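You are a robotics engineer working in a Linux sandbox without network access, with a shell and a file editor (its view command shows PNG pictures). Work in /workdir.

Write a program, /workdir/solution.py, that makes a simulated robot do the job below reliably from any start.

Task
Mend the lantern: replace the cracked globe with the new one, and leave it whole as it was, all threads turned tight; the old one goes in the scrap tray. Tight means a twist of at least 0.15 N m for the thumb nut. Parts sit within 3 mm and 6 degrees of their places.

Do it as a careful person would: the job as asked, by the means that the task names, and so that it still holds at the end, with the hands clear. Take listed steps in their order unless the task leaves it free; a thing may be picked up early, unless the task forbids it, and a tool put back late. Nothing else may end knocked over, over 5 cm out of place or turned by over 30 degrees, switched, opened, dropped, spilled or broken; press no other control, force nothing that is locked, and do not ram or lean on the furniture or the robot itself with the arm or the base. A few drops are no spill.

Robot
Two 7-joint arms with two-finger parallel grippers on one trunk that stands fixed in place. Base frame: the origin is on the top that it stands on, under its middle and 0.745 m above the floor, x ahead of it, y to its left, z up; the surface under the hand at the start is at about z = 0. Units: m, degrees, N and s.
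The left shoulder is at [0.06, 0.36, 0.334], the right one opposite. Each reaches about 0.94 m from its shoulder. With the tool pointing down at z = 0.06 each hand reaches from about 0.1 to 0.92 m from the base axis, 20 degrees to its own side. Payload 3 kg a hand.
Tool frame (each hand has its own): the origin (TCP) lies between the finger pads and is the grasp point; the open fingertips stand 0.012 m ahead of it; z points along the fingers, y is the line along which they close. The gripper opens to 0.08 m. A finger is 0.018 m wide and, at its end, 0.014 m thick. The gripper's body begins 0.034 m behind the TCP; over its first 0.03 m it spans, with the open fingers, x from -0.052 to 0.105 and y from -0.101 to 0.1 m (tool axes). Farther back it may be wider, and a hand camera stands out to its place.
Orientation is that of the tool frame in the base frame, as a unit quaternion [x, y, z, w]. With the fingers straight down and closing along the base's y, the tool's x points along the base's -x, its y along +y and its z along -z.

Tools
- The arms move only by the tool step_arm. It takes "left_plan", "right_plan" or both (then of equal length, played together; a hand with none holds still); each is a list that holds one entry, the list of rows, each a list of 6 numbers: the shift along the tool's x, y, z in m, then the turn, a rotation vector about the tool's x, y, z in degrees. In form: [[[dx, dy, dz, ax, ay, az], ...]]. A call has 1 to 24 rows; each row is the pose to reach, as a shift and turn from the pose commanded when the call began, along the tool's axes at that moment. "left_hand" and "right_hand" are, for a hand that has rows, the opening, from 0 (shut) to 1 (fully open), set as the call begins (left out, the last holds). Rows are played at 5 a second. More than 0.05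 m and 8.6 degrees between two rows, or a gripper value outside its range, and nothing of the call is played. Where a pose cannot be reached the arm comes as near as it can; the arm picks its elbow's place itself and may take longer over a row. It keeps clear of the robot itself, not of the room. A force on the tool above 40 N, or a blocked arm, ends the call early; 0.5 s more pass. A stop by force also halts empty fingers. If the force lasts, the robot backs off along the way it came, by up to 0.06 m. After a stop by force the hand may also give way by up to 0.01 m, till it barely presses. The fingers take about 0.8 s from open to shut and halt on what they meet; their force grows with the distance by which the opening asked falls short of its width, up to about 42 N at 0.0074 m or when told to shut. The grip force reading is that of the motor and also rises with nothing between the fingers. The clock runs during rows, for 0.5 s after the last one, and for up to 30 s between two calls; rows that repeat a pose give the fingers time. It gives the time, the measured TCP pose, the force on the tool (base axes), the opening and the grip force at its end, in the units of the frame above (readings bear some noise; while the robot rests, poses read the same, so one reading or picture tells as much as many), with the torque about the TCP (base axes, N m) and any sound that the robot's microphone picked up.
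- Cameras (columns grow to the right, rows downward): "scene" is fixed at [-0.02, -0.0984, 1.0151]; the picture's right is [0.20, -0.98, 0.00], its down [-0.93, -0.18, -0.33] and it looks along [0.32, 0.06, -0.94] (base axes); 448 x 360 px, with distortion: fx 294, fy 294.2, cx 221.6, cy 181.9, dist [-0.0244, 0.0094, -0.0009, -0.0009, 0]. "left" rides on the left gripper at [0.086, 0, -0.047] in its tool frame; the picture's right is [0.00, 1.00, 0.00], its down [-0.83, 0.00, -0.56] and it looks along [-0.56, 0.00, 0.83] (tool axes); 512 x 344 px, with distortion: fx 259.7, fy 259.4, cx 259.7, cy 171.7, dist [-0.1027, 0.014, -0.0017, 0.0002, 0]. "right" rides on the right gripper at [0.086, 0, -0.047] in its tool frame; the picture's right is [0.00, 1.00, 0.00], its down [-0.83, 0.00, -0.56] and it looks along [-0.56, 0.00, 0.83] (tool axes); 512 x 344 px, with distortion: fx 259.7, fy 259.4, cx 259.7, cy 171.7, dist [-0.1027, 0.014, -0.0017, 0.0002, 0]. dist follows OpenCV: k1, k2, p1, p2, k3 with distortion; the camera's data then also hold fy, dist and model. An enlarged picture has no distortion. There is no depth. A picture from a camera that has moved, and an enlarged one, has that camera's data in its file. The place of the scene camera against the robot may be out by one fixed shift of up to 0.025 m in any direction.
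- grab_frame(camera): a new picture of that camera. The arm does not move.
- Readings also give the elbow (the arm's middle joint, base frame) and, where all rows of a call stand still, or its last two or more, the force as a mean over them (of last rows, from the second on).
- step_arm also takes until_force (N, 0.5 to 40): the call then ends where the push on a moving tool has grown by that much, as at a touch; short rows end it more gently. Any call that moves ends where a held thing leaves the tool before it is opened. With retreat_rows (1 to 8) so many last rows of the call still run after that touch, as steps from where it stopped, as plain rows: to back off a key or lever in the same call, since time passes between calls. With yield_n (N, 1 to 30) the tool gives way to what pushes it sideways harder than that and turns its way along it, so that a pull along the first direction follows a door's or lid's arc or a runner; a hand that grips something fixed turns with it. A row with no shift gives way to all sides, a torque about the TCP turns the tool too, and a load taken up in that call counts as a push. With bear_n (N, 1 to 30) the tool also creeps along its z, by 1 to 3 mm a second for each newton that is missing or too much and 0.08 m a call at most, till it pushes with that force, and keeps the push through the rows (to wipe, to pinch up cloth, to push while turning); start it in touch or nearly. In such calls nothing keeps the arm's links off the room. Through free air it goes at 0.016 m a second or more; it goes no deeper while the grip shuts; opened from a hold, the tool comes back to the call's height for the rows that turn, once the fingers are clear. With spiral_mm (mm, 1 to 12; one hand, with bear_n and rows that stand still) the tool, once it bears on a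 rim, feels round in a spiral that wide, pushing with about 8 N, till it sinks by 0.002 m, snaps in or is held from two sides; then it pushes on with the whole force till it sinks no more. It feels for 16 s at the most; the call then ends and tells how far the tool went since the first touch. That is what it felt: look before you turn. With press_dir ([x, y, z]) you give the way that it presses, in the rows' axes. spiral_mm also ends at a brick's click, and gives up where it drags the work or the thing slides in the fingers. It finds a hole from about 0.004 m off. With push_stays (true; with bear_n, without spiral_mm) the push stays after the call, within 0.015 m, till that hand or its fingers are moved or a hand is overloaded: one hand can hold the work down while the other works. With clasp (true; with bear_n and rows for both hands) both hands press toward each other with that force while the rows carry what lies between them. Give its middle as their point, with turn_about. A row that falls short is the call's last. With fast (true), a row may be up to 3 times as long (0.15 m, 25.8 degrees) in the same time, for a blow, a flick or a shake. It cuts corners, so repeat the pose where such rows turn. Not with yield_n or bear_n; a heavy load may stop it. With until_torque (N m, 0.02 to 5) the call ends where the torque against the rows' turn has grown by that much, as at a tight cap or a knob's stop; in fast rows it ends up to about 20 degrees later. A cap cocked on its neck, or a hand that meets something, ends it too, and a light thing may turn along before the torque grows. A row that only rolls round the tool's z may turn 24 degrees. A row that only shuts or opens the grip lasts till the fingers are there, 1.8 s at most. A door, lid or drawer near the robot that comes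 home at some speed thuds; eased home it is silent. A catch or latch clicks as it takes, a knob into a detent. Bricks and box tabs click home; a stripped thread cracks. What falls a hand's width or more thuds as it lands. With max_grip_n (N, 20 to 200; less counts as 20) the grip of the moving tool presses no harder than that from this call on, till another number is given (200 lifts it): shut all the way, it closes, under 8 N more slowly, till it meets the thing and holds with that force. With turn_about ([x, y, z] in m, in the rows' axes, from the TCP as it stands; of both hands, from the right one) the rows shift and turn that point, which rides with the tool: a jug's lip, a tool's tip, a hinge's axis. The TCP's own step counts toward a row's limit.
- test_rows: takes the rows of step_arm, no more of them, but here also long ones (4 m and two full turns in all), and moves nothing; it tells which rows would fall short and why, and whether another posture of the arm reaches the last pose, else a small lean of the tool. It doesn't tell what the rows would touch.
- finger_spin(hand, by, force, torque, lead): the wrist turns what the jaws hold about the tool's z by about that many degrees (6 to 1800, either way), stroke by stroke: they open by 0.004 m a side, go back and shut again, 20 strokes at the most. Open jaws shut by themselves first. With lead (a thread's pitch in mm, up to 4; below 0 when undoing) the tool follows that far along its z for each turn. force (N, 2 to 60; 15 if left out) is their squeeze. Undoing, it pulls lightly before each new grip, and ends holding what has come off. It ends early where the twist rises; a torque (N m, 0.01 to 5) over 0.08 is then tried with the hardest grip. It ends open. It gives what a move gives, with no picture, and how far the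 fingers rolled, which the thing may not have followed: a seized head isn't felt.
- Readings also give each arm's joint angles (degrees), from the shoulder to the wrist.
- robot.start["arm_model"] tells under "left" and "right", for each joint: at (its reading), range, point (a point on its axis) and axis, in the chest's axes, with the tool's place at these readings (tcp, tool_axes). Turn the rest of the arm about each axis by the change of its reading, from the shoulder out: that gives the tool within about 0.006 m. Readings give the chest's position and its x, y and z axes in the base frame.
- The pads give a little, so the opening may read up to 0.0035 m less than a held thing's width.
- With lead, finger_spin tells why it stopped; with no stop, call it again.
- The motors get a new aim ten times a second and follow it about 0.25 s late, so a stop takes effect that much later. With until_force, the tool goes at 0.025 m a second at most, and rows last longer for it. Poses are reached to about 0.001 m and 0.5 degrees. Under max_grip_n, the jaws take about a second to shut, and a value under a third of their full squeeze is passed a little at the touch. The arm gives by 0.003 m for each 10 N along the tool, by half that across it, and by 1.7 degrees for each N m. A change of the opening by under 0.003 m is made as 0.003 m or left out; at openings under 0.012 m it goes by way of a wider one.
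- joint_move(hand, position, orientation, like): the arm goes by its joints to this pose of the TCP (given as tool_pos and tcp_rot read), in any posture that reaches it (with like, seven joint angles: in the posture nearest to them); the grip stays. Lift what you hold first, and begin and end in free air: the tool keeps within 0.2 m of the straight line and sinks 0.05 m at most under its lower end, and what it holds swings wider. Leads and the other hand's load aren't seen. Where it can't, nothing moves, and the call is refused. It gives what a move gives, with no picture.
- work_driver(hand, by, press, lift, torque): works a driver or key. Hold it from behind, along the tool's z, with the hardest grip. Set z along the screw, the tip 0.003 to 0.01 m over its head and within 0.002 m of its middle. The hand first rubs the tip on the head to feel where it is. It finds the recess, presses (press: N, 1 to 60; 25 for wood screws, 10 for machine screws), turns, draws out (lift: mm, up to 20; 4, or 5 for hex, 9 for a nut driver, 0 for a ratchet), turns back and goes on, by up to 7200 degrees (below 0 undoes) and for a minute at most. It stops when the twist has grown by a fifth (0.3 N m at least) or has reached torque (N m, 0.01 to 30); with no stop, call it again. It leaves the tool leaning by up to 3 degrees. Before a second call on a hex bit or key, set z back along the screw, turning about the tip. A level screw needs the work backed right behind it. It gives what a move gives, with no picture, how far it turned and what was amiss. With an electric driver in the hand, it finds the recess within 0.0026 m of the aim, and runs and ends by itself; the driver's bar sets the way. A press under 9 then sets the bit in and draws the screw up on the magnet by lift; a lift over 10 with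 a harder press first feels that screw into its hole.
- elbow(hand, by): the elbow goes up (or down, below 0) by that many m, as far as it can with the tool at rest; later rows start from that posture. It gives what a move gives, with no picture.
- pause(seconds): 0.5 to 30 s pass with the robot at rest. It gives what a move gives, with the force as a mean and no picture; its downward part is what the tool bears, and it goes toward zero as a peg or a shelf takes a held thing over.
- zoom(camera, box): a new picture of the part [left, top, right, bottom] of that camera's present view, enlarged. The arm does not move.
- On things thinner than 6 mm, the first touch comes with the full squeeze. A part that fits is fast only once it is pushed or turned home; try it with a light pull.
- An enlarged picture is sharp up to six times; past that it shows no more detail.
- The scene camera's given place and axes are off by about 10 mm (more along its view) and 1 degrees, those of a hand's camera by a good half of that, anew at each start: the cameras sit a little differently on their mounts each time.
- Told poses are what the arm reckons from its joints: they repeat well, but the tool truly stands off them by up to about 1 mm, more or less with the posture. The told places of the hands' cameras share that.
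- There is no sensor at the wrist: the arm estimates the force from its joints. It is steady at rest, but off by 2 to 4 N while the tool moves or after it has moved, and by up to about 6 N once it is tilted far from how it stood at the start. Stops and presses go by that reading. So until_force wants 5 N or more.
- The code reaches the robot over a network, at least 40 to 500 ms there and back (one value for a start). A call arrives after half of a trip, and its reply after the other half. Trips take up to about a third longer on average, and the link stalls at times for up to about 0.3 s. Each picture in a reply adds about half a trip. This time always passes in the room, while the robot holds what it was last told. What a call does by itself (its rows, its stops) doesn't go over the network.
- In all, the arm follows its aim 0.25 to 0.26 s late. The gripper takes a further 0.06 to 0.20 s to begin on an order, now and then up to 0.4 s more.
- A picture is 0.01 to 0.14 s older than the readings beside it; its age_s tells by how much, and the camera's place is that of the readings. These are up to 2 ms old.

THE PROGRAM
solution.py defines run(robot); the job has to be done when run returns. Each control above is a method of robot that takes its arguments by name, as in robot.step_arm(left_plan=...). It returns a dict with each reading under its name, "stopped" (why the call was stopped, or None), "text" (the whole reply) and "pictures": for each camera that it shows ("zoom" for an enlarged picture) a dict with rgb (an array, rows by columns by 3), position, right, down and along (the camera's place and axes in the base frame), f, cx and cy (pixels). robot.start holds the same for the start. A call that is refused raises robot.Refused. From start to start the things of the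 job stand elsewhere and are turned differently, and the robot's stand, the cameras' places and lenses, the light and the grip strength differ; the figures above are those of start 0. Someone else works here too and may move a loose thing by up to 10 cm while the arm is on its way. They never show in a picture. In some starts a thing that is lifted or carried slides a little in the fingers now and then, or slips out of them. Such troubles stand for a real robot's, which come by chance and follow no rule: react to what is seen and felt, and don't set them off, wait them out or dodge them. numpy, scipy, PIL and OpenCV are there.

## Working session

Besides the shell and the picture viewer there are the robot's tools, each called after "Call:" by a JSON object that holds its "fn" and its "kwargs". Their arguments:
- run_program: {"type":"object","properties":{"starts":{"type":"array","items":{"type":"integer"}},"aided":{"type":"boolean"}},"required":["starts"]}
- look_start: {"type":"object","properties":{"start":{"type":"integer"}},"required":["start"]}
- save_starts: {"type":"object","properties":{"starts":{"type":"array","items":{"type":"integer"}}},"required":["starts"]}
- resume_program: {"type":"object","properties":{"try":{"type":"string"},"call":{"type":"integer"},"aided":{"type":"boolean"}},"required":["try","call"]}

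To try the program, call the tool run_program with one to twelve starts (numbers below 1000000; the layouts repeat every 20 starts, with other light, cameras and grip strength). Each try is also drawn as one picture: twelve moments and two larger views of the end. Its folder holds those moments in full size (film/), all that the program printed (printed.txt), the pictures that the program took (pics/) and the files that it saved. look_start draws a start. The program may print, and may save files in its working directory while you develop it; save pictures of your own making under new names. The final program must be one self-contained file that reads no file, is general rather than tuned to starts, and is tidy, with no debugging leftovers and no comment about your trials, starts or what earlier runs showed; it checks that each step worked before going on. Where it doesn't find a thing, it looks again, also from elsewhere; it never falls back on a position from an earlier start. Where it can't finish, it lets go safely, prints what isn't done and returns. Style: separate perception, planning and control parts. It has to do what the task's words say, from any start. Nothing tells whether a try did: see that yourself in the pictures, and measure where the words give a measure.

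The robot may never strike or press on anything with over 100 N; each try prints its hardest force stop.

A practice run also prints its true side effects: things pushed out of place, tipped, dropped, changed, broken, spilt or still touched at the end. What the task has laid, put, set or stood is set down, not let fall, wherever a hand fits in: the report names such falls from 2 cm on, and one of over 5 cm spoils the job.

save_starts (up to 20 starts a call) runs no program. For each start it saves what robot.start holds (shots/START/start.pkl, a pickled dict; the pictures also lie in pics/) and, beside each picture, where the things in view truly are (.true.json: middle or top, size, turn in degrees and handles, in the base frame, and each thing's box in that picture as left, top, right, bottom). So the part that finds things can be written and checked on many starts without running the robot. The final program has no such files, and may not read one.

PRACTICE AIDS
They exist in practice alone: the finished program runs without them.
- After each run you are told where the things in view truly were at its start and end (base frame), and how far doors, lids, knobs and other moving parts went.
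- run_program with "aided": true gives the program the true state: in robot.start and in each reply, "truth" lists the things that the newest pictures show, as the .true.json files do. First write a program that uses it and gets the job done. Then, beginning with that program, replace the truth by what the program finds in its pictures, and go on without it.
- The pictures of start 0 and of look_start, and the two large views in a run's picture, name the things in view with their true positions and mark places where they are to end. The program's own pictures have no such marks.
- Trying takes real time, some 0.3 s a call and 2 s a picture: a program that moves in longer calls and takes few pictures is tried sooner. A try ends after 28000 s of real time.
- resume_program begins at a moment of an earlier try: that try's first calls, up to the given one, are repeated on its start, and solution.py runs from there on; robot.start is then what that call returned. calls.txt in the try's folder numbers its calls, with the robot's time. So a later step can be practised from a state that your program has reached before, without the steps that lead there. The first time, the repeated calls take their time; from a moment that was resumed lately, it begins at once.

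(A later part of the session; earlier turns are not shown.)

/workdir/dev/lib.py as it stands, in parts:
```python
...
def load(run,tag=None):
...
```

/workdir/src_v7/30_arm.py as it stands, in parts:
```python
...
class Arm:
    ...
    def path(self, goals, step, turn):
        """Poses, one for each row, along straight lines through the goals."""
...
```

Call:
{"fn": "run_program", "kwargs": {"starts": [420,421,422,423,424,425,426,427,428,429,430,431]}}

```text
start 420: the program ran to its end; ended at 1462 s after 1014 calls; force stops 0; side effects: none; picture: runs/050_start420/film.png
truly, at the start (base frame, m): lantern base middle [0.147, -0.097, 0.071], turned -145.0 degrees; new globe middle [0.246, 0.237, 0.042], turned 124.0 degrees; lantern hood middle [0.147, -0.097, 0.143], turned -145.0 degrees; thumb nut middle [0.187, -0.069, 0.139], turned -145.0 degrees; thumb nut middle [0.108, -0.124, 0.139], turned -145.0 degrees; cracked globe middle [0.147, -0.097, 0.09], turned -145.0 degrees; scrap tray top [0.305, -0.3, 0.004], turned -107.0 degrees; small tier middle [0.33, -0.57, 0.013], turned -93.0 degrees; leaflet middle [0.579, -0.187, 0.133], turned -80.0 degrees; scrap tray middle [0.305, -0.3, 0.015], turned -107.0 degrees
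truly, at the end (base frame, m): lantern base middle [0.153, -0.098, 0.071], turned -165.0 degrees; new globe middle [0.153, -0.097, 0.09], turned -102.0 degrees; lantern hood middle [0.153, -0.097, 0.143], turned -165.0 degrees; thumb nut middle [0.2, -0.086, 0.139], turned 13.0 degrees; thumb nut middle [0.107, -0.11, 0.139], turned 34.0 degrees; cracked globe middle [0.307, -0.304, 0.042], turned -121.0 degrees; scrap tray top [0.305, -0.3, 0.004], turned -107.0 degrees; small tier middle [0.33, -0.57, 0.013], turned -93.0 degrees; parts tray middle [0.316, 0.195, 0.008], turned -95.0 degrees
Trouble: the hood slipped out of the fingers
A nut is tight, at about 0.32 N m.
A nut is tight, at about 0.30 N m.
The lantern is mended.

start 421: the program ran to its end; ended at 1363 s after 892 calls; force stops 0; side effects: none; picture: runs/050_start421/film.png
truly, at the start (base frame, m): lantern base middle [0.145, 0.04, 0.071], turned -111.0 degrees; new globe middle [0.342, 0.22, 0.042], turned -135.0 degrees; lantern hood middle [0.145, 0.04, 0.143], turned -111.0 degrees; thumb nut middle [0.162, 0.085, 0.139], turned -111.0 degrees; thumb nut middle [0.127, -0.005, 0.139], turned -111.0 degrees; cracked globe middle [0.145, 0.04, 0.09], turned -111.0 degrees; scrap tray top [0.246, -0.189, 0.004], turned -63.0 degrees; leaflet middle [0.573, 0.054, 0.133], turned -89.0 degrees; parts tray middle [0.308, 0.268, 0.008], turned -86.0 degrees; blue pyjama shorts middle [0.846, -0.001, 0.034], its own corners (two of the hem, then the upper outer ends) [[0.892, -0.012, 0.001], [0.883, 0.118, 0.001], [0.779, 0.117, 0.006], [0.753, -0.031, 0.002]], the middle of its top edge [0.826, 0.074, 0.001], 18% lying open; folded red shorts middle [0.846, 0.357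, 0.024], turned 91.0 degrees
truly, at the end (base frame, m): lantern base middle [0.145, 0.036, 0.071], turned -114.0 degrees; new globe middle [0.145, 0.036, 0.09], turned 172.0 degrees; lantern hood middle [0.146, 0.036, 0.143], turned -114.0 degrees; thumb nut middle [0.164, 0.08, 0.139], turned 71.0 degrees; thumb nut middle [0.125, -0.008, 0.139], turned 77.0 degrees; cracked globe middle [0.238, -0.2, 0.042], turned -120.0 degrees; scrap tray top [0.246, -0.189, 0.004], turned -63.0 degrees; scrap tray middle [0.246, -0.189, 0.015], turned -63.0 degrees; leaflet middle [0.573, 0.054, 0.133], turned -89.0 degrees
A nut is tight, at about 0.31 N m.
A nut is tight, at about 0.43 N m.
The lantern is mended.

start 422: the program ran to its end; ended at 1624 s after 932 calls; force stops 0; side effects: none; picture: runs/050_start422/film.png
truly, at the start (base frame, m): lantern base middle [0.382, 0.002, 0.071], turned -80.0 degrees; new globe middle [0.211, 0.204, 0.042], turned 73.0 degrees; lantern hood middle [0.382, 0.002, 0.143], turned -80.0 degrees; thumb nut middle [0.373, 0.049, 0.139], turned -80.0 degrees; thumb nut middle [0.39, -0.045, 0.139], turned -80.0 degrees; cracked globe middle [0.382, 0.002, 0.09], turned -80.0 degrees; scrap tray top [0.328, -0.2, 0.004], turned -75.0 degrees; leaflet middle [0.575, 0.03, 0.133], turned -90.0 degrees; scrap tray middle [0.328, -0.2, 0.015], turned -75.0 degrees; folded red shorts middle [0.846, 0.357, 0.024], turned 91.0 degrees; folded grey shorts middle [0.853, 0.371, 0.008], turned 89.0 degrees; blue pyjama shorts middle [0.846, -0.001, 0.034], its own corners (two of the hem, then the upper outer ends) [[0.892, -0.012, 0.001], [0.883, 0.118, 0.001], [0.779, 0.117, 0.006], [0.753, -0.031, 0.002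]], the middle of its top edge [0.826, 0.074, 0.001], 18% lying open
truly, at the end (base frame, m): lantern base middle [0.379, 0.002, 0.071], turned -93.0 degrees; new globe middle [0.38, 0.003, 0.09], turned 40.0 degrees; lantern hood middle [0.38, 0.002, 0.143], turned -94.0 degrees; thumb nut middle [0.382, 0.05, 0.139], turned 85.0 degrees; thumb nut middle [0.376, -0.045, 0.139], turned -128.0 degrees; cracked globe middle [0.329, -0.2, 0.042], turned -122.0 degrees; scrap tray top [0.328, -0.2, 0.004], turned -75.0 degrees; leaflet middle [0.575, 0.03, 0.133], turned -90.0 degrees; parts tray middle [0.303, 0.265, 0.008], turned -86.0 degrees
A nut is tight, at about 0.37 N m.
A nut is tight, at about 0.22 N m.
The lantern is mended.

start 423: the program ran to its end; ended at 1345 s after 916 calls; force stops 0; side effects: none; picture: runs/050_start423/film.png
truly, at the start (base frame, m): lantern base middle [0.194, -0.117, 0.071], turned -170.0 degrees; new globe middle [0.227, 0.069, 0.042], turned -150.0 degrees; lantern hood middle [0.194, -0.117, 0.143], turned -170.0 degrees; thumb nut middle [0.241, -0.108, 0.139], turned -170.0 degrees; thumb nut middle [0.146, -0.125, 0.139], turned -170.0 degrees; cracked globe middle [0.194, -0.117, 0.09], turned -170.0 degrees; scrap tray top [0.246, -0.327, 0.004], turned -83.0 degrees; leaflet middle [0.575, -0.146, 0.133], turned -98.0 degrees; small tier middle [0.33, -0.57, 0.013], turned -93.0 degrees
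truly, at the end (base frame, m): lantern base middle [0.193, -0.119, 0.071], turned 173.0 degrees; new globe middle [0.193, -0.119, 0.09], turned 114.0 degrees; lantern hood middle [0.193, -0.118, 0.143], turned 173.0 degrees; thumb nut middle [0.241, -0.125, 0.139], turned -7.0 degrees; thumb nut middle [0.145, -0.113, 0.139], turned 8.0 degrees; cracked globe middle [0.27, -0.32, 0.042], turned -120.0 degrees; scrap tray top [0.246, -0.327, 0.004], turned -83.0 degrees; small tier middle [0.33, -0.57, 0.013], turned -93.0 degrees; parts tray middle [0.255, 0.132, 0.008], turned -100.0 degrees
A nut is tight, at about 0.30 N m.
A nut is tight, at about 0.38 N m.
The lantern is mended.

start 424: the program ran to its end; ended at 1315 s after 750 calls; force stops 0; side effects: none; picture: runs/050_start424/film.png
truly, at the start (base frame, m): lantern base middle [0.206, -0.2, 0.071], turned -55.0 degrees; new globe middle [0.258, 0.1, 0.042], turned 72.0 degrees; lantern hood middle [0.206, -0.2, 0.143], turned -55.0 degrees; thumb nut middle [0.179, -0.161, 0.139], turned -55.0 degrees; thumb nut middle [0.233, -0.24, 0.139], turned -55.0 degrees; cracked globe middle [0.206, -0.2, 0.09], turned -55.0 degrees; scrap tray top [0.291, -0.405, 0.004], turned -105.0 degrees; leaflet middle [0.537, -0.245, 0.133], turned -83.0 degrees; scrap tray middle [0.291, -0.405, 0.015], turned -105.0 degrees; blue pyjama shorts middle [0.846, -0.201, 0.034], its own corners (two of the hem, then the upper outer ends) [[0.892, -0.211, 0.001], [0.883, -0.082, 0.001], [0.779, -0.083, 0.006], [0.753, -0.231, 0.002]], the middle of its top edge [0.826, -0.125, 0.001], 18% lying open
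truly, at the end (base frame, m): lantern base middle [0.211, -0.203, 0.071], turned -56.0 degrees; new globe middle [0.211, -0.203, 0.09], turned 106.0 degrees; lantern hood middle [0.211, -0.202, 0.143], turned -55.0 degrees; thumb nut middle [0.447, 0.334, 0.013], turned -86.0 degrees; thumb nut middle [0.238, -0.243, 0.14], turned -107.0 degrees; cracked globe middle [0.309, -0.391, 0.042], turned -120.0 degrees; scrap tray top [0.291, -0.405, 0.004], turned -105.0 degrees; small tier middle [0.33, -0.67, 0.013], turned -93.0 degrees; parts tray middle [0.243, 0.104, 0.008], turned -99.0 degrees
Trouble: the thumb nut slipped out of the fingers
Trouble: the thumb nut slipped out of the fingers
Trouble: it found no way there; nothing moved
Trouble: the left arm was stopped: left hand out of reach, approached as far as the arm can
Trouble: it found no way there; nothing moved
Trouble: it found no way there; nothing moved
Trouble: the left arm was stopped: left hand out of reach, approached as far as the arm can
Not done: screw on the second nut; tighten the second nut; tighten the first nut; take the hands away

start 425: the program ran to its end; ended at 1591 s after 1050 calls; force stops 0; side effects: none; picture: runs/050_start425/film.png
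truly, at the start (base frame, m): lantern base middle [0.355, -0.013, 0.071], turned -60.0 degrees; new globe middle [0.343, 0.171, 0.042], turned 151.0 degrees; lantern hood middle [0.355, -0.013, 0.143], turned -60.0 degrees; thumb nut middle [0.331, 0.028, 0.139], turned -60.0 degrees; thumb nut middle [0.379, -0.055, 0.139], turned -60.0 degrees; cracked globe middle [0.355, -0.013, 0.09], turned -60.0 degrees; scrap tray top [0.28, -0.227, 0.004], turned -72.0 degrees; leaflet middle [0.575, 0.03, 0.133], turned -90.0 degrees; folded red shorts middle [0.846, 0.357, 0.024], turned 91.0 degrees; folded grey shorts middle [0.853, 0.371, 0.008], turned 89.0 degrees; blue pyjama shorts middle [0.846, -0.001, 0.034], its own corners (two of the hem, then the upper outer ends) [[0.892, -0.011, 0.001], [0.883, 0.118, 0.001], [0.779, 0.117, 0.006], [0.753, -0.031, 0.002]], the middle of its top edge [0.826, 0.075, 0.001], 18% lying open
truly, at the end (base frame, m): lantern base middle [0.358, -0.01, 0.071], turned -63.0 degrees; new globe middle [0.357, -0.01, 0.09], turned 178.0 degrees; lantern hood middle [0.357, -0.011, 0.143], turned -63.0 degrees; thumb nut middle [0.336, 0.033, 0.139], turned 115.0 degrees; thumb nut middle [0.38, -0.053, 0.139], turned 116.0 degrees; cracked globe middle [0.276, -0.221, 0.042], turned -120.0 degrees; scrap tray top [0.28, -0.227, 0.004], turned -72.0 degrees; leaflet middle [0.575, 0.03, 0.133], turned -90.0 degrees; parts tray middle [0.316, 0.253, 0.008], turned -93.0 degrees
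Trouble: the hood is not where it just was
Trouble: the left arm was stopped: left hand out of reach, approached as far as the arm can
Trouble: the left arm was stopped: left hand out of reach, approached as far as the arm can
A nut is tight, at about 0.45 N m.
A nut is tight, at about 0.27 N m.
The lantern is mended.

start 426: the program ran to its end; ended at 1377 s after 950 calls; force stops 0; side effects: none; picture: runs/050_start426/film.png
truly, at the start (base frame, m): lantern base middle [0.31, -0.005, 0.071], turned -47.0 degrees; new globe middle [0.226, 0.221, 0.042], turned 135.0 degrees; lantern hood middle [0.31, -0.005, 0.143], turned -47.0 degrees; thumb nut middle [0.278, 0.03, 0.139], turned -47.0 degrees; thumb nut middle [0.343, -0.041, 0.139], turned -47.0 degrees; cracked globe middle [0.31, -0.005, 0.09], turned -47.0 degrees; scrap tray top [0.336, -0.206, 0.004], turned -99.0 degrees; leaflet middle [0.575, 0.03, 0.133], turned -90.0 degrees; parts tray middle [0.328, 0.242, 0.008], turned -90.0 degrees; scrap tray middle [0.336, -0.206, 0.015], turned -99.0 degrees
truly, at the end (base frame, m): lantern base middle [0.31, -0.007, 0.071], turned -44.0 degrees; new globe middle [0.311, -0.007, 0.09], turned 151.0 degrees; lantern hood middle [0.311, -0.008, 0.143], turned -44.0 degrees; thumb nut middle [0.276, 0.027, 0.139], turned 25.0 degrees; thumb nut middle [0.345, -0.04, 0.139], turned 130.0 degrees; cracked globe middle [0.341, -0.217, 0.042], turned -120.0 degrees; scrap tray top [0.336, -0.206, 0.004], turned -99.0 degrees; leaflet middle [0.575, 0.03, 0.133], turned -90.0 degrees; parts tray middle [0.328, 0.241, 0.008], turned -90.0 degrees
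Trouble: the thumb nut is not where it just was
Trouble: the thumb nut slipped out of the fingers
A nut is tight, at about 0.51 N m.
A nut is tight, at about 0.47 N m.
The lantern is mended.

start 427: the program ran to its end; ended at 1383 s after 912 calls; force stops 0; side effects: none; picture: runs/050_start427/film.png
truly, at the start (base frame, m): lantern base middle [0.224, 0.066, 0.071], turned -127.0 degrees; new globe middle [0.239, 0.301, 0.042], turned -155.0 degrees; lantern hood middle [0.224, 0.066, 0.143], turned -127.0 degrees; thumb nut middle [0.253, 0.105, 0.139], turned -127.0 degrees; thumb nut middle [0.195, 0.028, 0.139], turned -127.0 degrees; cracked globe middle [0.224, 0.066, 0.09], turned -127.0 degrees; scrap tray top [0.257, -0.166, 0.004], turned -114.0 degrees; leaflet middle [0.547, 0.077, 0.133], turned -90.0 degrees; blue pyjama shorts middle [0.846, 0.049, 0.034], its own corners (two of the hem, then the upper outer ends) [[0.892, 0.039, 0.001], [0.883, 0.168, 0.001], [0.779, 0.167, 0.006], [0.753, 0.019, 0.002]], the middle of its top edge [0.826, 0.125, 0.001], 18% lying open
truly, at the end (base frame, m): lantern base middle [0.221, 0.069, 0.071], turned -129.0 degrees; new globe middle [0.221, 0.069, 0.09], turned 136.0 degrees; lantern hood middle [0.221, 0.068, 0.143], turned -129.0 degrees; thumb nut middle [0.251, 0.106, 0.139], turned 89.0 degrees; thumb nut middle [0.19, 0.032, 0.139], turned 53.0 degrees; cracked globe middle [0.249, -0.168, 0.042], turned -120.0 degrees; scrap tray top [0.257, -0.166, 0.004], turned -114.0 degrees; leaflet middle [0.547, 0.077, 0.133], turned -90.0 degrees
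Trouble: the thumb nut is not where it just was
A nut is tight, at about 0.39 N m.
A nut is tight, at about 0.47 N m.
The lantern is mended.

start 428: the program ran to its end; ended at 1418 s after 937 calls; force stops 0; side effects: none; picture: runs/050_start428/film.png
truly, at the start (base frame, m): lantern base middle [0.261, 0.012, 0.071], turned -100.0 degrees; new globe middle [0.247, 0.302, 0.042], turned -169.0 degrees; lantern hood middle [0.261, 0.012, 0.143], turned -100.0 degrees; thumb nut middle [0.27, 0.059, 0.139], turned -100.0 degrees; thumb nut middle [0.253, -0.035, 0.139], turned -100.0 degrees; cracked globe middle [0.261, 0.012, 0.09], turned -100.0 degrees; scrap tray top [0.366, -0.218, 0.004], turned -95.0 degrees; leaflet middle [0.576, -0.055, 0.133], turned -94.0 degrees; scrap tray middle [0.366, -0.218, 0.015], turned -95.0 degrees
truly, at the end (base frame, m): lantern base middle [0.262, 0.012, 0.071], turned -113.0 degrees; new globe middle [0.261, 0.013, 0.09], turned 139.0 degrees; lantern hood middle [0.261, 0.012, 0.143], turned -113.0 degrees; thumb nut middle [0.28, 0.057, 0.139], turned 41.0 degrees; thumb nut middle [0.243, -0.032, 0.139], turned 69.0 degrees; cracked globe middle [0.352, -0.222, 0.042], turned -117.0 degrees; scrap tray top [0.366, -0.218, 0.004], turned -95.0 degrees; leaflet middle [0.576, -0.055, 0.133], turned -94.0 degrees
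Trouble: the cracked globe slipped out of the fingers
Trouble: the cracked globe slipped out of the fingers
A nut is tight, at about 0.34 N m.
A nut is tight, at about 0.36 N m.
The lantern is mended.

start 429: the program ran to its end; ended at 1336 s after 923 calls; force stops 0; side effects: none; picture: runs/050_start429/film.png
truly, at the start (base frame, m): lantern base middle [0.373, -0.001, 0.071], turned -92.0 degrees; new globe middle [0.255, 0.252, 0.042], turned -175.0 degrees; lantern hood middle [0.373, -0.001, 0.143], turned -92.0 degrees; thumb nut middle [0.375, 0.047, 0.139], turned -92.0 degrees; thumb nut middle [0.371, -0.049, 0.139], turned -92.0 degrees; cracked globe middle [0.373, -0.001, 0.09], turned -92.0 degrees; scrap tray top [0.301, -0.254, 0.004], turned -95.0 degrees; leaflet middle [0.575, 0.03, 0.133], turned -90.0 degrees; parts tray middle [0.296, 0.298, 0.008], turned -83.0 degrees; scrap tray middle [0.301, -0.254, 0.015], turned -95.0 degrees
truly, at the end (base frame, m): lantern base middle [0.381, 0.003, 0.071], turned -100.0 degrees; new globe middle [0.382, 0.003, 0.09], turned 145.0 degrees; lantern hood middle [0.382, 0.003, 0.143], turned -100.0 degrees; thumb nut middle [0.389, 0.05, 0.139], turned -178.0 degrees; thumb nut middle [0.372, -0.044, 0.139], turned -98.0 degrees; cracked globe middle [0.295, -0.257, 0.042], turned -119.0 degrees; scrap tray top [0.301, -0.254, 0.004], turned -95.0 degrees; leaflet middle [0.575, 0.03, 0.133], turned -90.0 degrees; scrap tray middle [0.301, -0.254, 0.015], turned -95.0 degrees
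A nut is tight, at about 0.33 N m.
A nut is tight, at about 0.38 N m.
The lantern is mended.

start 430: the program ran to its end; ended at 1613 s after 1038 calls; force stops 0; side effects: none; picture: runs/050_start430/film.png
truly, at the start (base frame, m): lantern base middle [0.224, -0.097, 0.071], turned -108.0 degrees; new globe middle [0.33, 0.112, 0.042], turned 79.0 degrees; lantern hood middle [0.224, -0.097, 0.143], turned -108.0 degrees; thumb nut middle [0.239, -0.052, 0.139], turned -108.0 degrees; thumb nut middle [0.208, -0.143, 0.139], turned -108.0 degrees; cracked globe middle [0.224, -0.097, 0.09], turned -108.0 degrees; scrap tray top [0.273, -0.294, 0.004], turned -103.0 degrees; leaflet middle [0.571, -0.094, 0.133], turned -89.0 degrees; small tier middle [0.33, -0.57, 0.013], turned -93.0 degrees; scrap tray middle [0.273, -0.294, 0.015], turned -103.0 degrees; blue pyjama shorts middle [0.846, -0.101, 0.034], its own corners (two of the hem, then the upper outer ends) [[0.892, -0.111, 0.001], [0.883, 0.018, 0.001], [0.779, 0.017, 0.006], [0.753, -0.131, 0.002]], the middle of its top edge [0.826, -0.025, 0.001], 18% lying open
truly, at the end (base frame, m): lantern base middle [0.22, -0.099, 0.071], turned -126.0 degrees; new globe middle [0.22, -0.099, 0.09], turned 42.0 degrees; lantern hood middle [0.219, -0.098, 0.143], turned 53.0 degrees; thumb nut middle [0.249, -0.06, 0.139], turned 53.0 degrees; thumb nut middle [0.192, -0.137, 0.139], turned 48.0 degrees; cracked globe middle [0.305, -0.305, 0.042], turned -120.0 degrees; scrap tray top [0.273, -0.294, 0.004], turned -103.0 degrees; small tier middle [0.33, -0.57, 0.013], turned -93.0 degrees; parts tray middle [0.289, 0.175, 0.008], turned -76.0 degrees; leaflet middle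 [0.571, -0.094, 0.133], turned -89.0 degrees
Trouble: the hood slipped out of the fingers
Trouble: the thumb nut slipped out of the fingers
A nut is tight, at about 0.34 N m.
A nut is tight, at about 0.31 N m.
The lantern is mended.

start 431: the program ran to its end; ended at 1378 s after 955 calls; force stops 0; side effects: none; picture: runs/050_start431/film.png
truly, at the start (base frame, m): lantern base middle [0.268, 0.085, 0.071], turned -127.0 degrees; new globe middle [0.34, 0.258, 0.042], turned 143.0 degrees; lantern hood middle [0.268, 0.085, 0.143], turned -127.0 degrees; thumb nut middle [0.297, 0.123, 0.139], turned -127.0 degrees; thumb nut middle [0.24, 0.046, 0.139], turned -127.0 degrees; cracked globe middle [0.268, 0.085, 0.09], turned -127.0 degrees; scrap tray top [0.249, -0.151, 0.004], turned -75.0 degrees; leaflet middle [0.575, 0.08, 0.133], turned -90.0 degrees; parts tray middle [0.322, 0.334, 0.008], turned -88.0 degrees; blue pyjama shorts middle [0.846, 0.049, 0.034], its own corners (two of the hem, then the upper outer ends) [[0.892, 0.038, 0.001], [0.883, 0.168, 0.001], [0.779, 0.167, 0.006], [0.753, 0.019, 0.002]], the middle of its top edge [0.826, 0.124, 0.001], 18% lying open; scrap tray middle [0.249, -0.151, 0.015], turned -75.0 degrees
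truly, at the end (base frame, m): lantern base middle [0.256, 0.079, 0.071], turned -128.0 degrees; new globe middle [0.257, 0.079, 0.09], turned 74.0 degrees; lantern hood middle [0.257, 0.078, 0.143], turned -129.0 degrees; thumb nut middle [0.286, 0.116, 0.139], turned 75.0 degrees; thumb nut middle [0.226, 0.041, 0.139], turned 42.0 degrees; cracked globe middle [0.242, -0.152, 0.042], turned -120.0 degrees; scrap tray top [0.249, -0.151, 0.004], turned -75.0 degrees; leaflet middle [0.575, 0.08, 0.133], turned -90.0 degrees
A nut is tight, at about 0.47 N m.
A nut is tight, at about 0.21 N m.
The lantern is mended.
```

View /workdir/runs/050_start424/film.png

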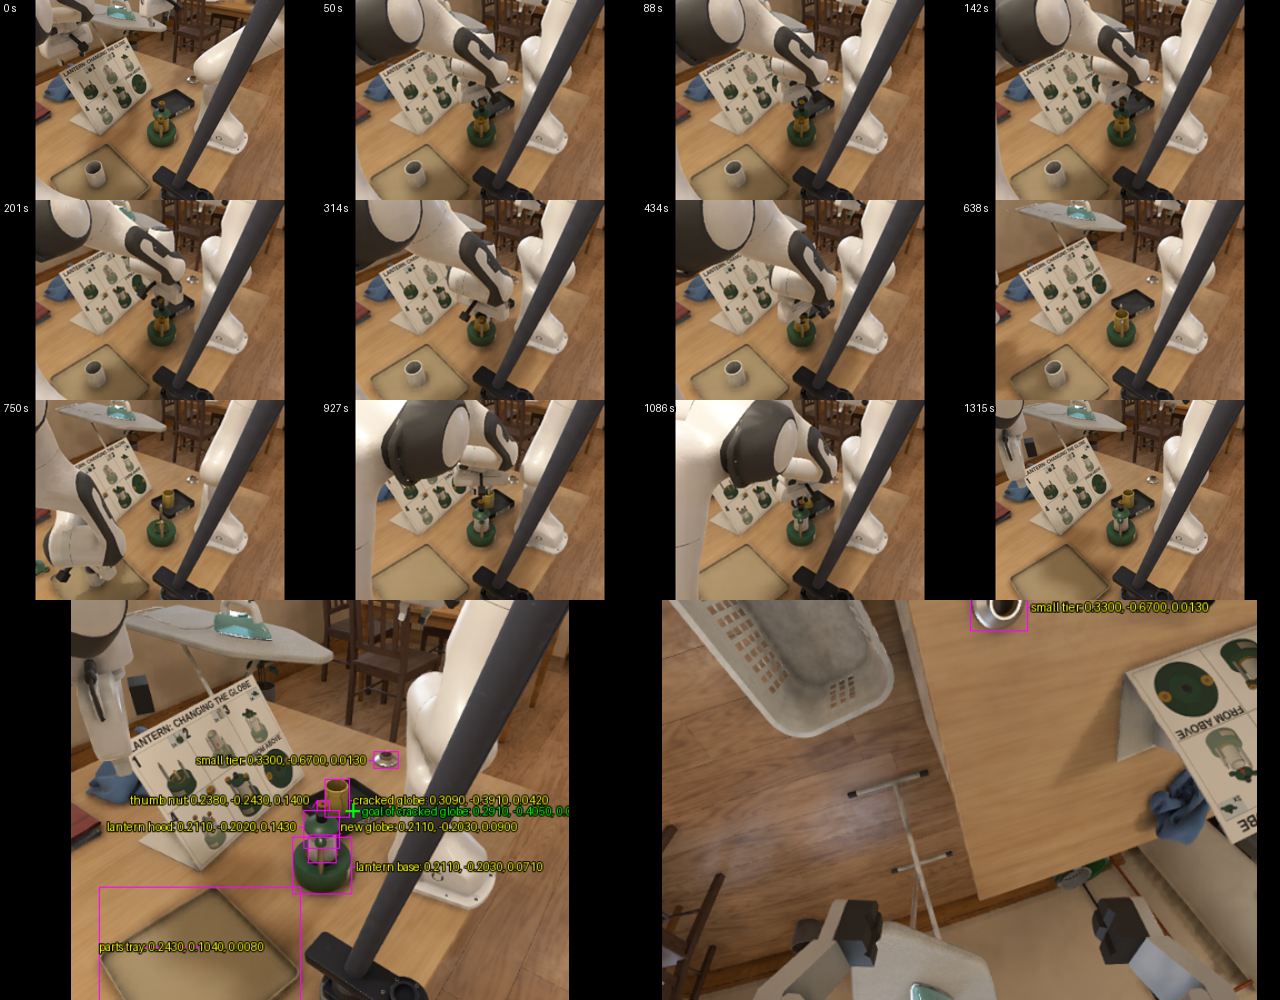

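```bash
cd /workdir; ls runs/050_start424; cat runs/050_start424/printed.txt; tail -90 runs/050_start424/calls.txt | cut -c1-260
```

```text
calls.txt
film
film.png
pics
printed.txt
solution.py
Trouble: the thumb nut slipped out of the fingers
Trouble: the thumb nut slipped out of the fingers
Trouble: it found no way there; nothing moved
Trouble: the left arm was stopped: left hand out of reach, approached as far as the arm can
Trouble: it found no way there; nothing moved
Trouble: it found no way there; nothing moved
Trouble: the left arm was stopped: left hand out of reach, approached as far as the arm can
Not done: screw on the second nut; tighten the second nut; tighten the first nut; take the hands away
658 1158.0 s step_arm
659 1158.2 s grab_frame
660 1158.6 s test_rows
661 1162.7 s step_arm
662 1162.9 s zoom
663 1164.7 s joint_move
664 1164.9 s test_rows
665 1170.4 s step_arm
666 1173.6 s step_arm
667 1173.8 s zoom
668 1176.3 s step_arm
669 1177.5 s step_arm
670 1177.7 s test_rows
671 1183.4 s step_arm
672 1185.1 s step_arm
673 1185.4 s zoom
674 1188.1 s step_arm
675 1188.3 s grab_frame
676 1190.5 s step_arm
677 1190.8 s grab_frame
678 1193.0 s step_arm
679 1193.2 s grab_frame
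680 1193.6 s test_rows
681 1197.4 s step_arm
682 1197.6 s zoom
683 1199.3 s joint_move
684 1199.5 s test_rows
685 1205.1 s step_arm
686 1207.2 s step_arm
687 1209.3 s step_arm
688 1210.5 s step_arm
689 1210.7 s test_rows
690 1216.2 s step_arm
691 1217.8 s step_arm
692 1218.0 s zoom
693 1221.1 s step_arm
694 1221.3 s grab_frame
695 1223.5 s step_arm
696 1223.8 s grab_frame
697 1226.0 s step_arm
698 1226.2 s grab_frame
699 1226.6 s test_rows
700 1230.3 s step_arm
701 1230.5 s zoom
702 1230.9 s test_rows
703 1236.5 s step_arm
704 1238.1 s step_arm
705 1238.3 s zoom
706 1240.9 s step_arm
707 1242.0 s step_arm
708 1242.2 s test_rows
709 1248.6 s step_arm
710 1250.1 s step_arm
711 1250.3 s zoom
712 1253.8 s step_arm
713 1254.0 s grab_frame
714 1257.0 s step_arm
715 1257.2 s grab_frame
716 1259.4 s step_arm
717 1259.7 s grab_frame
718 1260.1 s test_rows
719 1264.2 s step_arm
720 1264.4 s zoom
721 1266.2 s joint_move
722 1266.4 s test_rows
723 1272.2 s step_arm
724 1273.9 s step_arm
725 1274.1 s zoom
726 1276.7 s step_arm
727 1277.8 s step_arm
728 1278.0 s test_rows
729 1283.5 s step_arm
730 1285.3 s step_arm
731 1285.5 s zoom
732 1288.2 s step_arm
733 1288.5 s grab_frame
734 1290.8 s step_arm
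735 1291.0 s grab_frame
736 1293.4 s step_arm
737 1293.6 s grab_frame
738 1294.0 s test_rows
739 1297.7 s step_arm
740 1298.0 s zoom
741 1299.6 s joint_move
742 1299.9 s test_rows
743 1305.5 s step_arm
744 1307.4 s step_arm
745 1309.5 s step_arm
746 1310.7 s step_arm
747 1315.0 s step_arm
```

```bash
cd /workdir && ls runs/050_start424/pics | grep png | tail -50 | tr '\n' ' '; echo; sed -n 610,660p runs/050_start424/calls.txt | tr '\n' ';'; cat mont.py
```

```text
611_zoom.png 615_zoom.png 622_left.png 625_zoom.png 631_zoom.png 635_zoom.png 638_zoom.png 642_zoom.png 645_zoom.png 648_zoom.png 651_zoom.png 654_zoom.png 658_left.png 661_zoom.png 664_zoom.png 670_zoom.png 676_zoom.png 680_zoom.png 684_zoom.png 690_zoom.png 694_zoom.png 700_zoom.png 713_zoom.png 715_left.png 717_left.png 719_left.png 722_zoom.png 727_zoom.png 734_zoom.png 736_left.png 738_left.png 740_left.png 743_zoom.png 754_zoom.png 756_left.png 758_left.png 760_left.png 763_zoom.png 767_zoom.png 774_zoom.png 776_left.png 778_left.png 780_left.png 783_zoom.png 789_zoom.png 796_zoom.png 798_left.png 800_left.png 802_left.png 805_zoom.png 
610 1076.2 s step_arm;611 1078.7 s step_arm;612 1079.0 s zoom;613 1080.2 s step_arm;614 1081.3 s step_arm;615 1083.7 s step_arm;616 1086.2 s step_arm;617 1086.4 s zoom;618 1087.7 s step_arm;619 1090.0 s step_arm;620 1092.3 s step_arm;621 1092.5 s zoom;622 1093.8 s step_arm;623 1096.1 s step_arm;624 1098.7 s step_arm;625 1098.9 s zoom;626 1100.1 s step_arm;627 1101.2 s step_arm;628 1102.3 s step_arm;629 1104.6 s step_arm;630 1106.8 s step_arm;631 1107.0 s zoom;632 1107.3 s test_rows;633 1113.0 s step_arm;634 1114.9 s step_arm;635 1115.1 s zoom;636 1115.5 s test_rows;637 1116.8 s step_arm;638 1122.2 s step_arm;639 1127.8 s step_arm;640 1131.3 s step_arm;641 1131.5 s zoom;642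 1133.0 s step_arm;643 1136.3 s step_arm;644 1138.6 s step_arm;645 1139.9 s step_arm;646 1141.0 s step_arm;647 1142.2 s step_arm;648 1144.1 s step_arm;649 1145.2 s step_arm;650 1147.5 s step_arm;651 1147.8 s test_rows;652 1149.1 s step_arm;653 1149.3 s zoom;654 1152.8 s step_arm;655 1153.0 s grab_frame;656 1155.4 s step_arm;657 1155.6 s grab_frame;658 1158.0 s step_arm;659 1158.2 s grab_frame;660 1158.6 s test_rows;import sys, cv2, numpy as np, os
# usage: mont.py out cols scale files...
out,cols,sc=sys.argv[1],int(sys.argv[2]),float(sys.argv[3])
ims=[]
for f in sys.argv[4:]:
    im=cv2.imread(f)
    im=cv2.resize(im,None,fx=sc,fy=sc,interpolation=cv2.INTER_CUBIC if sc>1 else cv2.INTER_AREA)
    cv2.putText(im,os.path.basename(f)[:-4],(4,14),0,0.5,(0,255,255),1)
    ims.append(im)
H=max(i.shape[0] for i in ims);W=max(i.shape[1] for i in ims)
rows=(len(ims)+cols-1)//cols
M=np.zeros((rows*H,cols*W,3),np.uint8)
for k,i in enumerate(ims): M[k//cols*H:k//cols*H+i.shape[0],k%cols*W:k%cols*W+i.shape[1]]=i
cv2.imwrite(out,M)
```

```bash
cd /workdir && P=runs/050_start424/pics && python3 mont.py my/m1.png 4 0.7 $P/694_zoom.png $P/700_zoom.png $P/713_zoom.png $P/715_left.png $P/717_left.png $P/719_left.png $P/722_zoom.png $P/727_zoom.png $P/734_zoom.png $P/736_left.png $P/743_zoom.png $P/754_zoom.png && python3 - <<'E'
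import json
for n in (694,700,713,722,727,734,743,754,763,767,774):
    d=json.load(open(f'runs/050_start424/pics/{n}_zoom.json')); print(n,d['position'],d['along'],d['f'])
E
```

```text
694 [0.424, 0.4013, 0.2485] [0.2823, -0.4868, -0.8266] 1059.8
700 [0.4186, 0.4094, 0.096] [0.2824, -0.4869, -0.8266] 968.2
713 [0.4235, 0.4025, 0.248] [0.2772, -0.4917, -0.8255] 1059.8
722 [0.4116, 0.4021, 0.2472] [0.284, -0.4888, -0.8249] 1057.4
727 [0.2486, -0.2667, 0.2478] [-0.2836, -0.4877, -0.8257] 1059.8
734 [0.4234, 0.403, 0.2485] [0.28, -0.4902, -0.8254] 1059.8
743 [0.4098, 0.402, 0.2468] [0.2799, -0.486, -0.828] 1062.3
754 [0.4247, 0.4027, 0.2447] [0.2754, -0.4938, -0.8249] 1046.7
763 [0.4109, 0.4024, 0.2483] [0.2807, -0.4904, -0.825] 1059.8
767 [0.2548, -0.1942, 0.2473] [-0.279, -0.4866, -0.8279] 1059.8
774 [0.4256, 0.4021, 0.2476] [0.2766, -0.4929, -0.8249] 1058.6
```

View /workdir/my/m1.png

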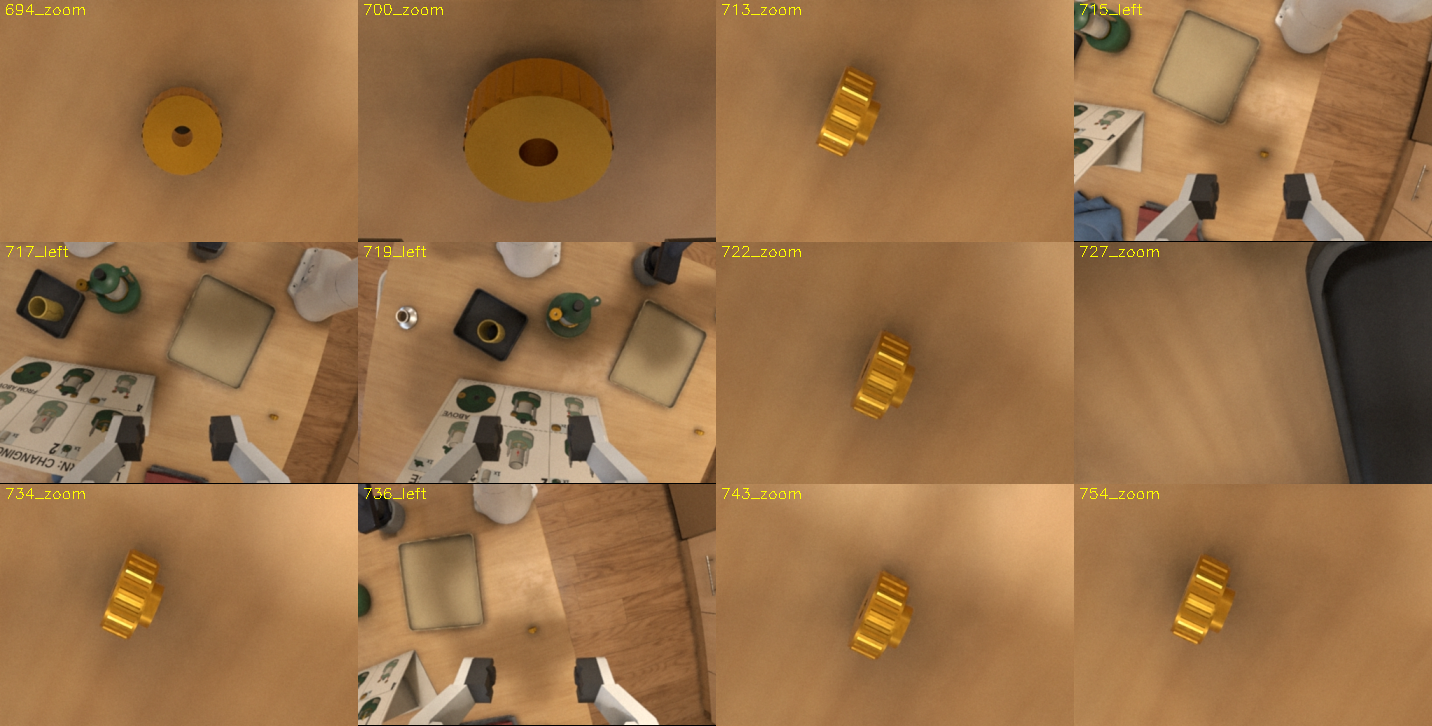

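```bash
cd /workdir && grep -n "joint_move" runs/050_start425/calls.txt | tr '\n' ';'; echo; python3 - <<'E'
import json,glob,os
for f in sorted(glob.glob('runs/050_start425/pics/*.json'),key=lambda f:int(os.path.basename(f).split('_')[0])):
    n=int(os.path.basename(f).split('_')[0])
    if 330<n<660 and 'true' not in f:
        d=json.load(open(f)); print(os.path.basename(f)[:-5],[round(x,3) for x in d['position']],end='; ')
E
```

```text
3:3 5.9 s joint_move;4:4 7.8 s joint_move;372:372 607.7 s joint_move;447:447 750.1 s joint_move;
334_zoom [0.343, 0.11, 0.206]; 338_left [0.289, -0.007, 0.254]; 341_zoom [0.341, 0.11, 0.206]; 344_zoom [0.341, 0.109, 0.206]; 346_left [0.407, 0.029, 0.254]; 351_zoom [0.273, 0.092, 0.235]; 362_left [0.388, 0.459, 0.248]; 369_left [0.389, 0.458, 0.063]; 372_zoom [0.389, 0.459, 0.113]; 375_left [0.305, -0.052, 0.256]; 381_zoom [0.423, 0.041, 0.246]; 391_left [0.489, -0.262, 0.249]; 398_left [0.491, -0.262, 0.085]; 401_zoom [0.49, -0.261, 0.139]; 404_left [0.407, 0.028, 0.254]; 408_zoom [0.303, 0.055, 0.21]; 422_left [0.32, -0.147, 0.274]; 429_left [0.32, -0.147, 0.117]; 432_zoom [0.32, -0.147, 0.178]; 436_zoom [0.34, 0.252, 0.246]; 441_zoom [0.344, 0.256, 0.163]; 451_left [0.409, 0.029, 0.28]; 454_left [0.303, 0.055, 0.268]; 460_left [0.303, 0.054, 0.184]; 465_left [0.303, 0.055, 0.164]; 469_zoom [0.303, 0.054, 0.23]; 472_zoom [0.484, -0.27, 0.248]; 479_zoom [0.489, -0.261, 0.123]; 484_zoom [0.484, -0.271, 0.248]; 490_zoom [0.485, -0.27, 0.248]; 493_left [0.332, -0.146, 0.534]; 495_left [0.331, 0.113, 0.534]; 497_left [0.331, 0.383, 0.534]; 501_zoom [0.397, -0.314, 0.248]; 508_zoom [0.438, -0.389, 0.248]; 520_zoom [0.437, -0.389, 0.248]; 530_zoom [0.414, -0.309, 0.101]; 541_left [0.382, 0.29, 0.226]; 548_left [0.382, 0.291, 0.069]; 551_zoom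 [0.381, 0.291, 0.116]; 555_zoom [0.373, 0.275, 0.248]; 561_zoom [0.371, 0.285, 0.127]; 570_left [0.407, 0.028, 0.255]; 577_left [0.425, 0.042, 0.239]; 579_left [0.426, 0.037, 0.237]; 584_left [0.426, 0.036, 0.208]; 588_zoom [0.424, 0.041, 0.266]; 591_zoom [0.346, 0.387, 0.248]; 597_zoom [0.341, 0.394, 0.101]; 609_left [0.406, 0.029, 0.254]; 614_left [0.333, 0.017, 0.218]; 619_left [0.334, 0.017, 0.202]; 623_zoom [0.333, 0.018, 0.248]; 625_left [0.408, 0.028, 0.254]; 629_zoom [0.301, -0.045, 0.205]; 633_zoom [0.301, -0.045, 0.205]; 636_zoom [0.301, -0.046, 0.205]; 639_zoom [0.301, -0.045, 0.205]; 642_zoom [0.302, -0.045, 0.205]; 645_zoom [0.301, -0.046, 0.204]; 648_zoom [0.302, -0.045, 0.204]; 652_zoom [0.302, -0.045, 0.204]; 658_zoom [0.302, -0.044, 0.203]; 
```

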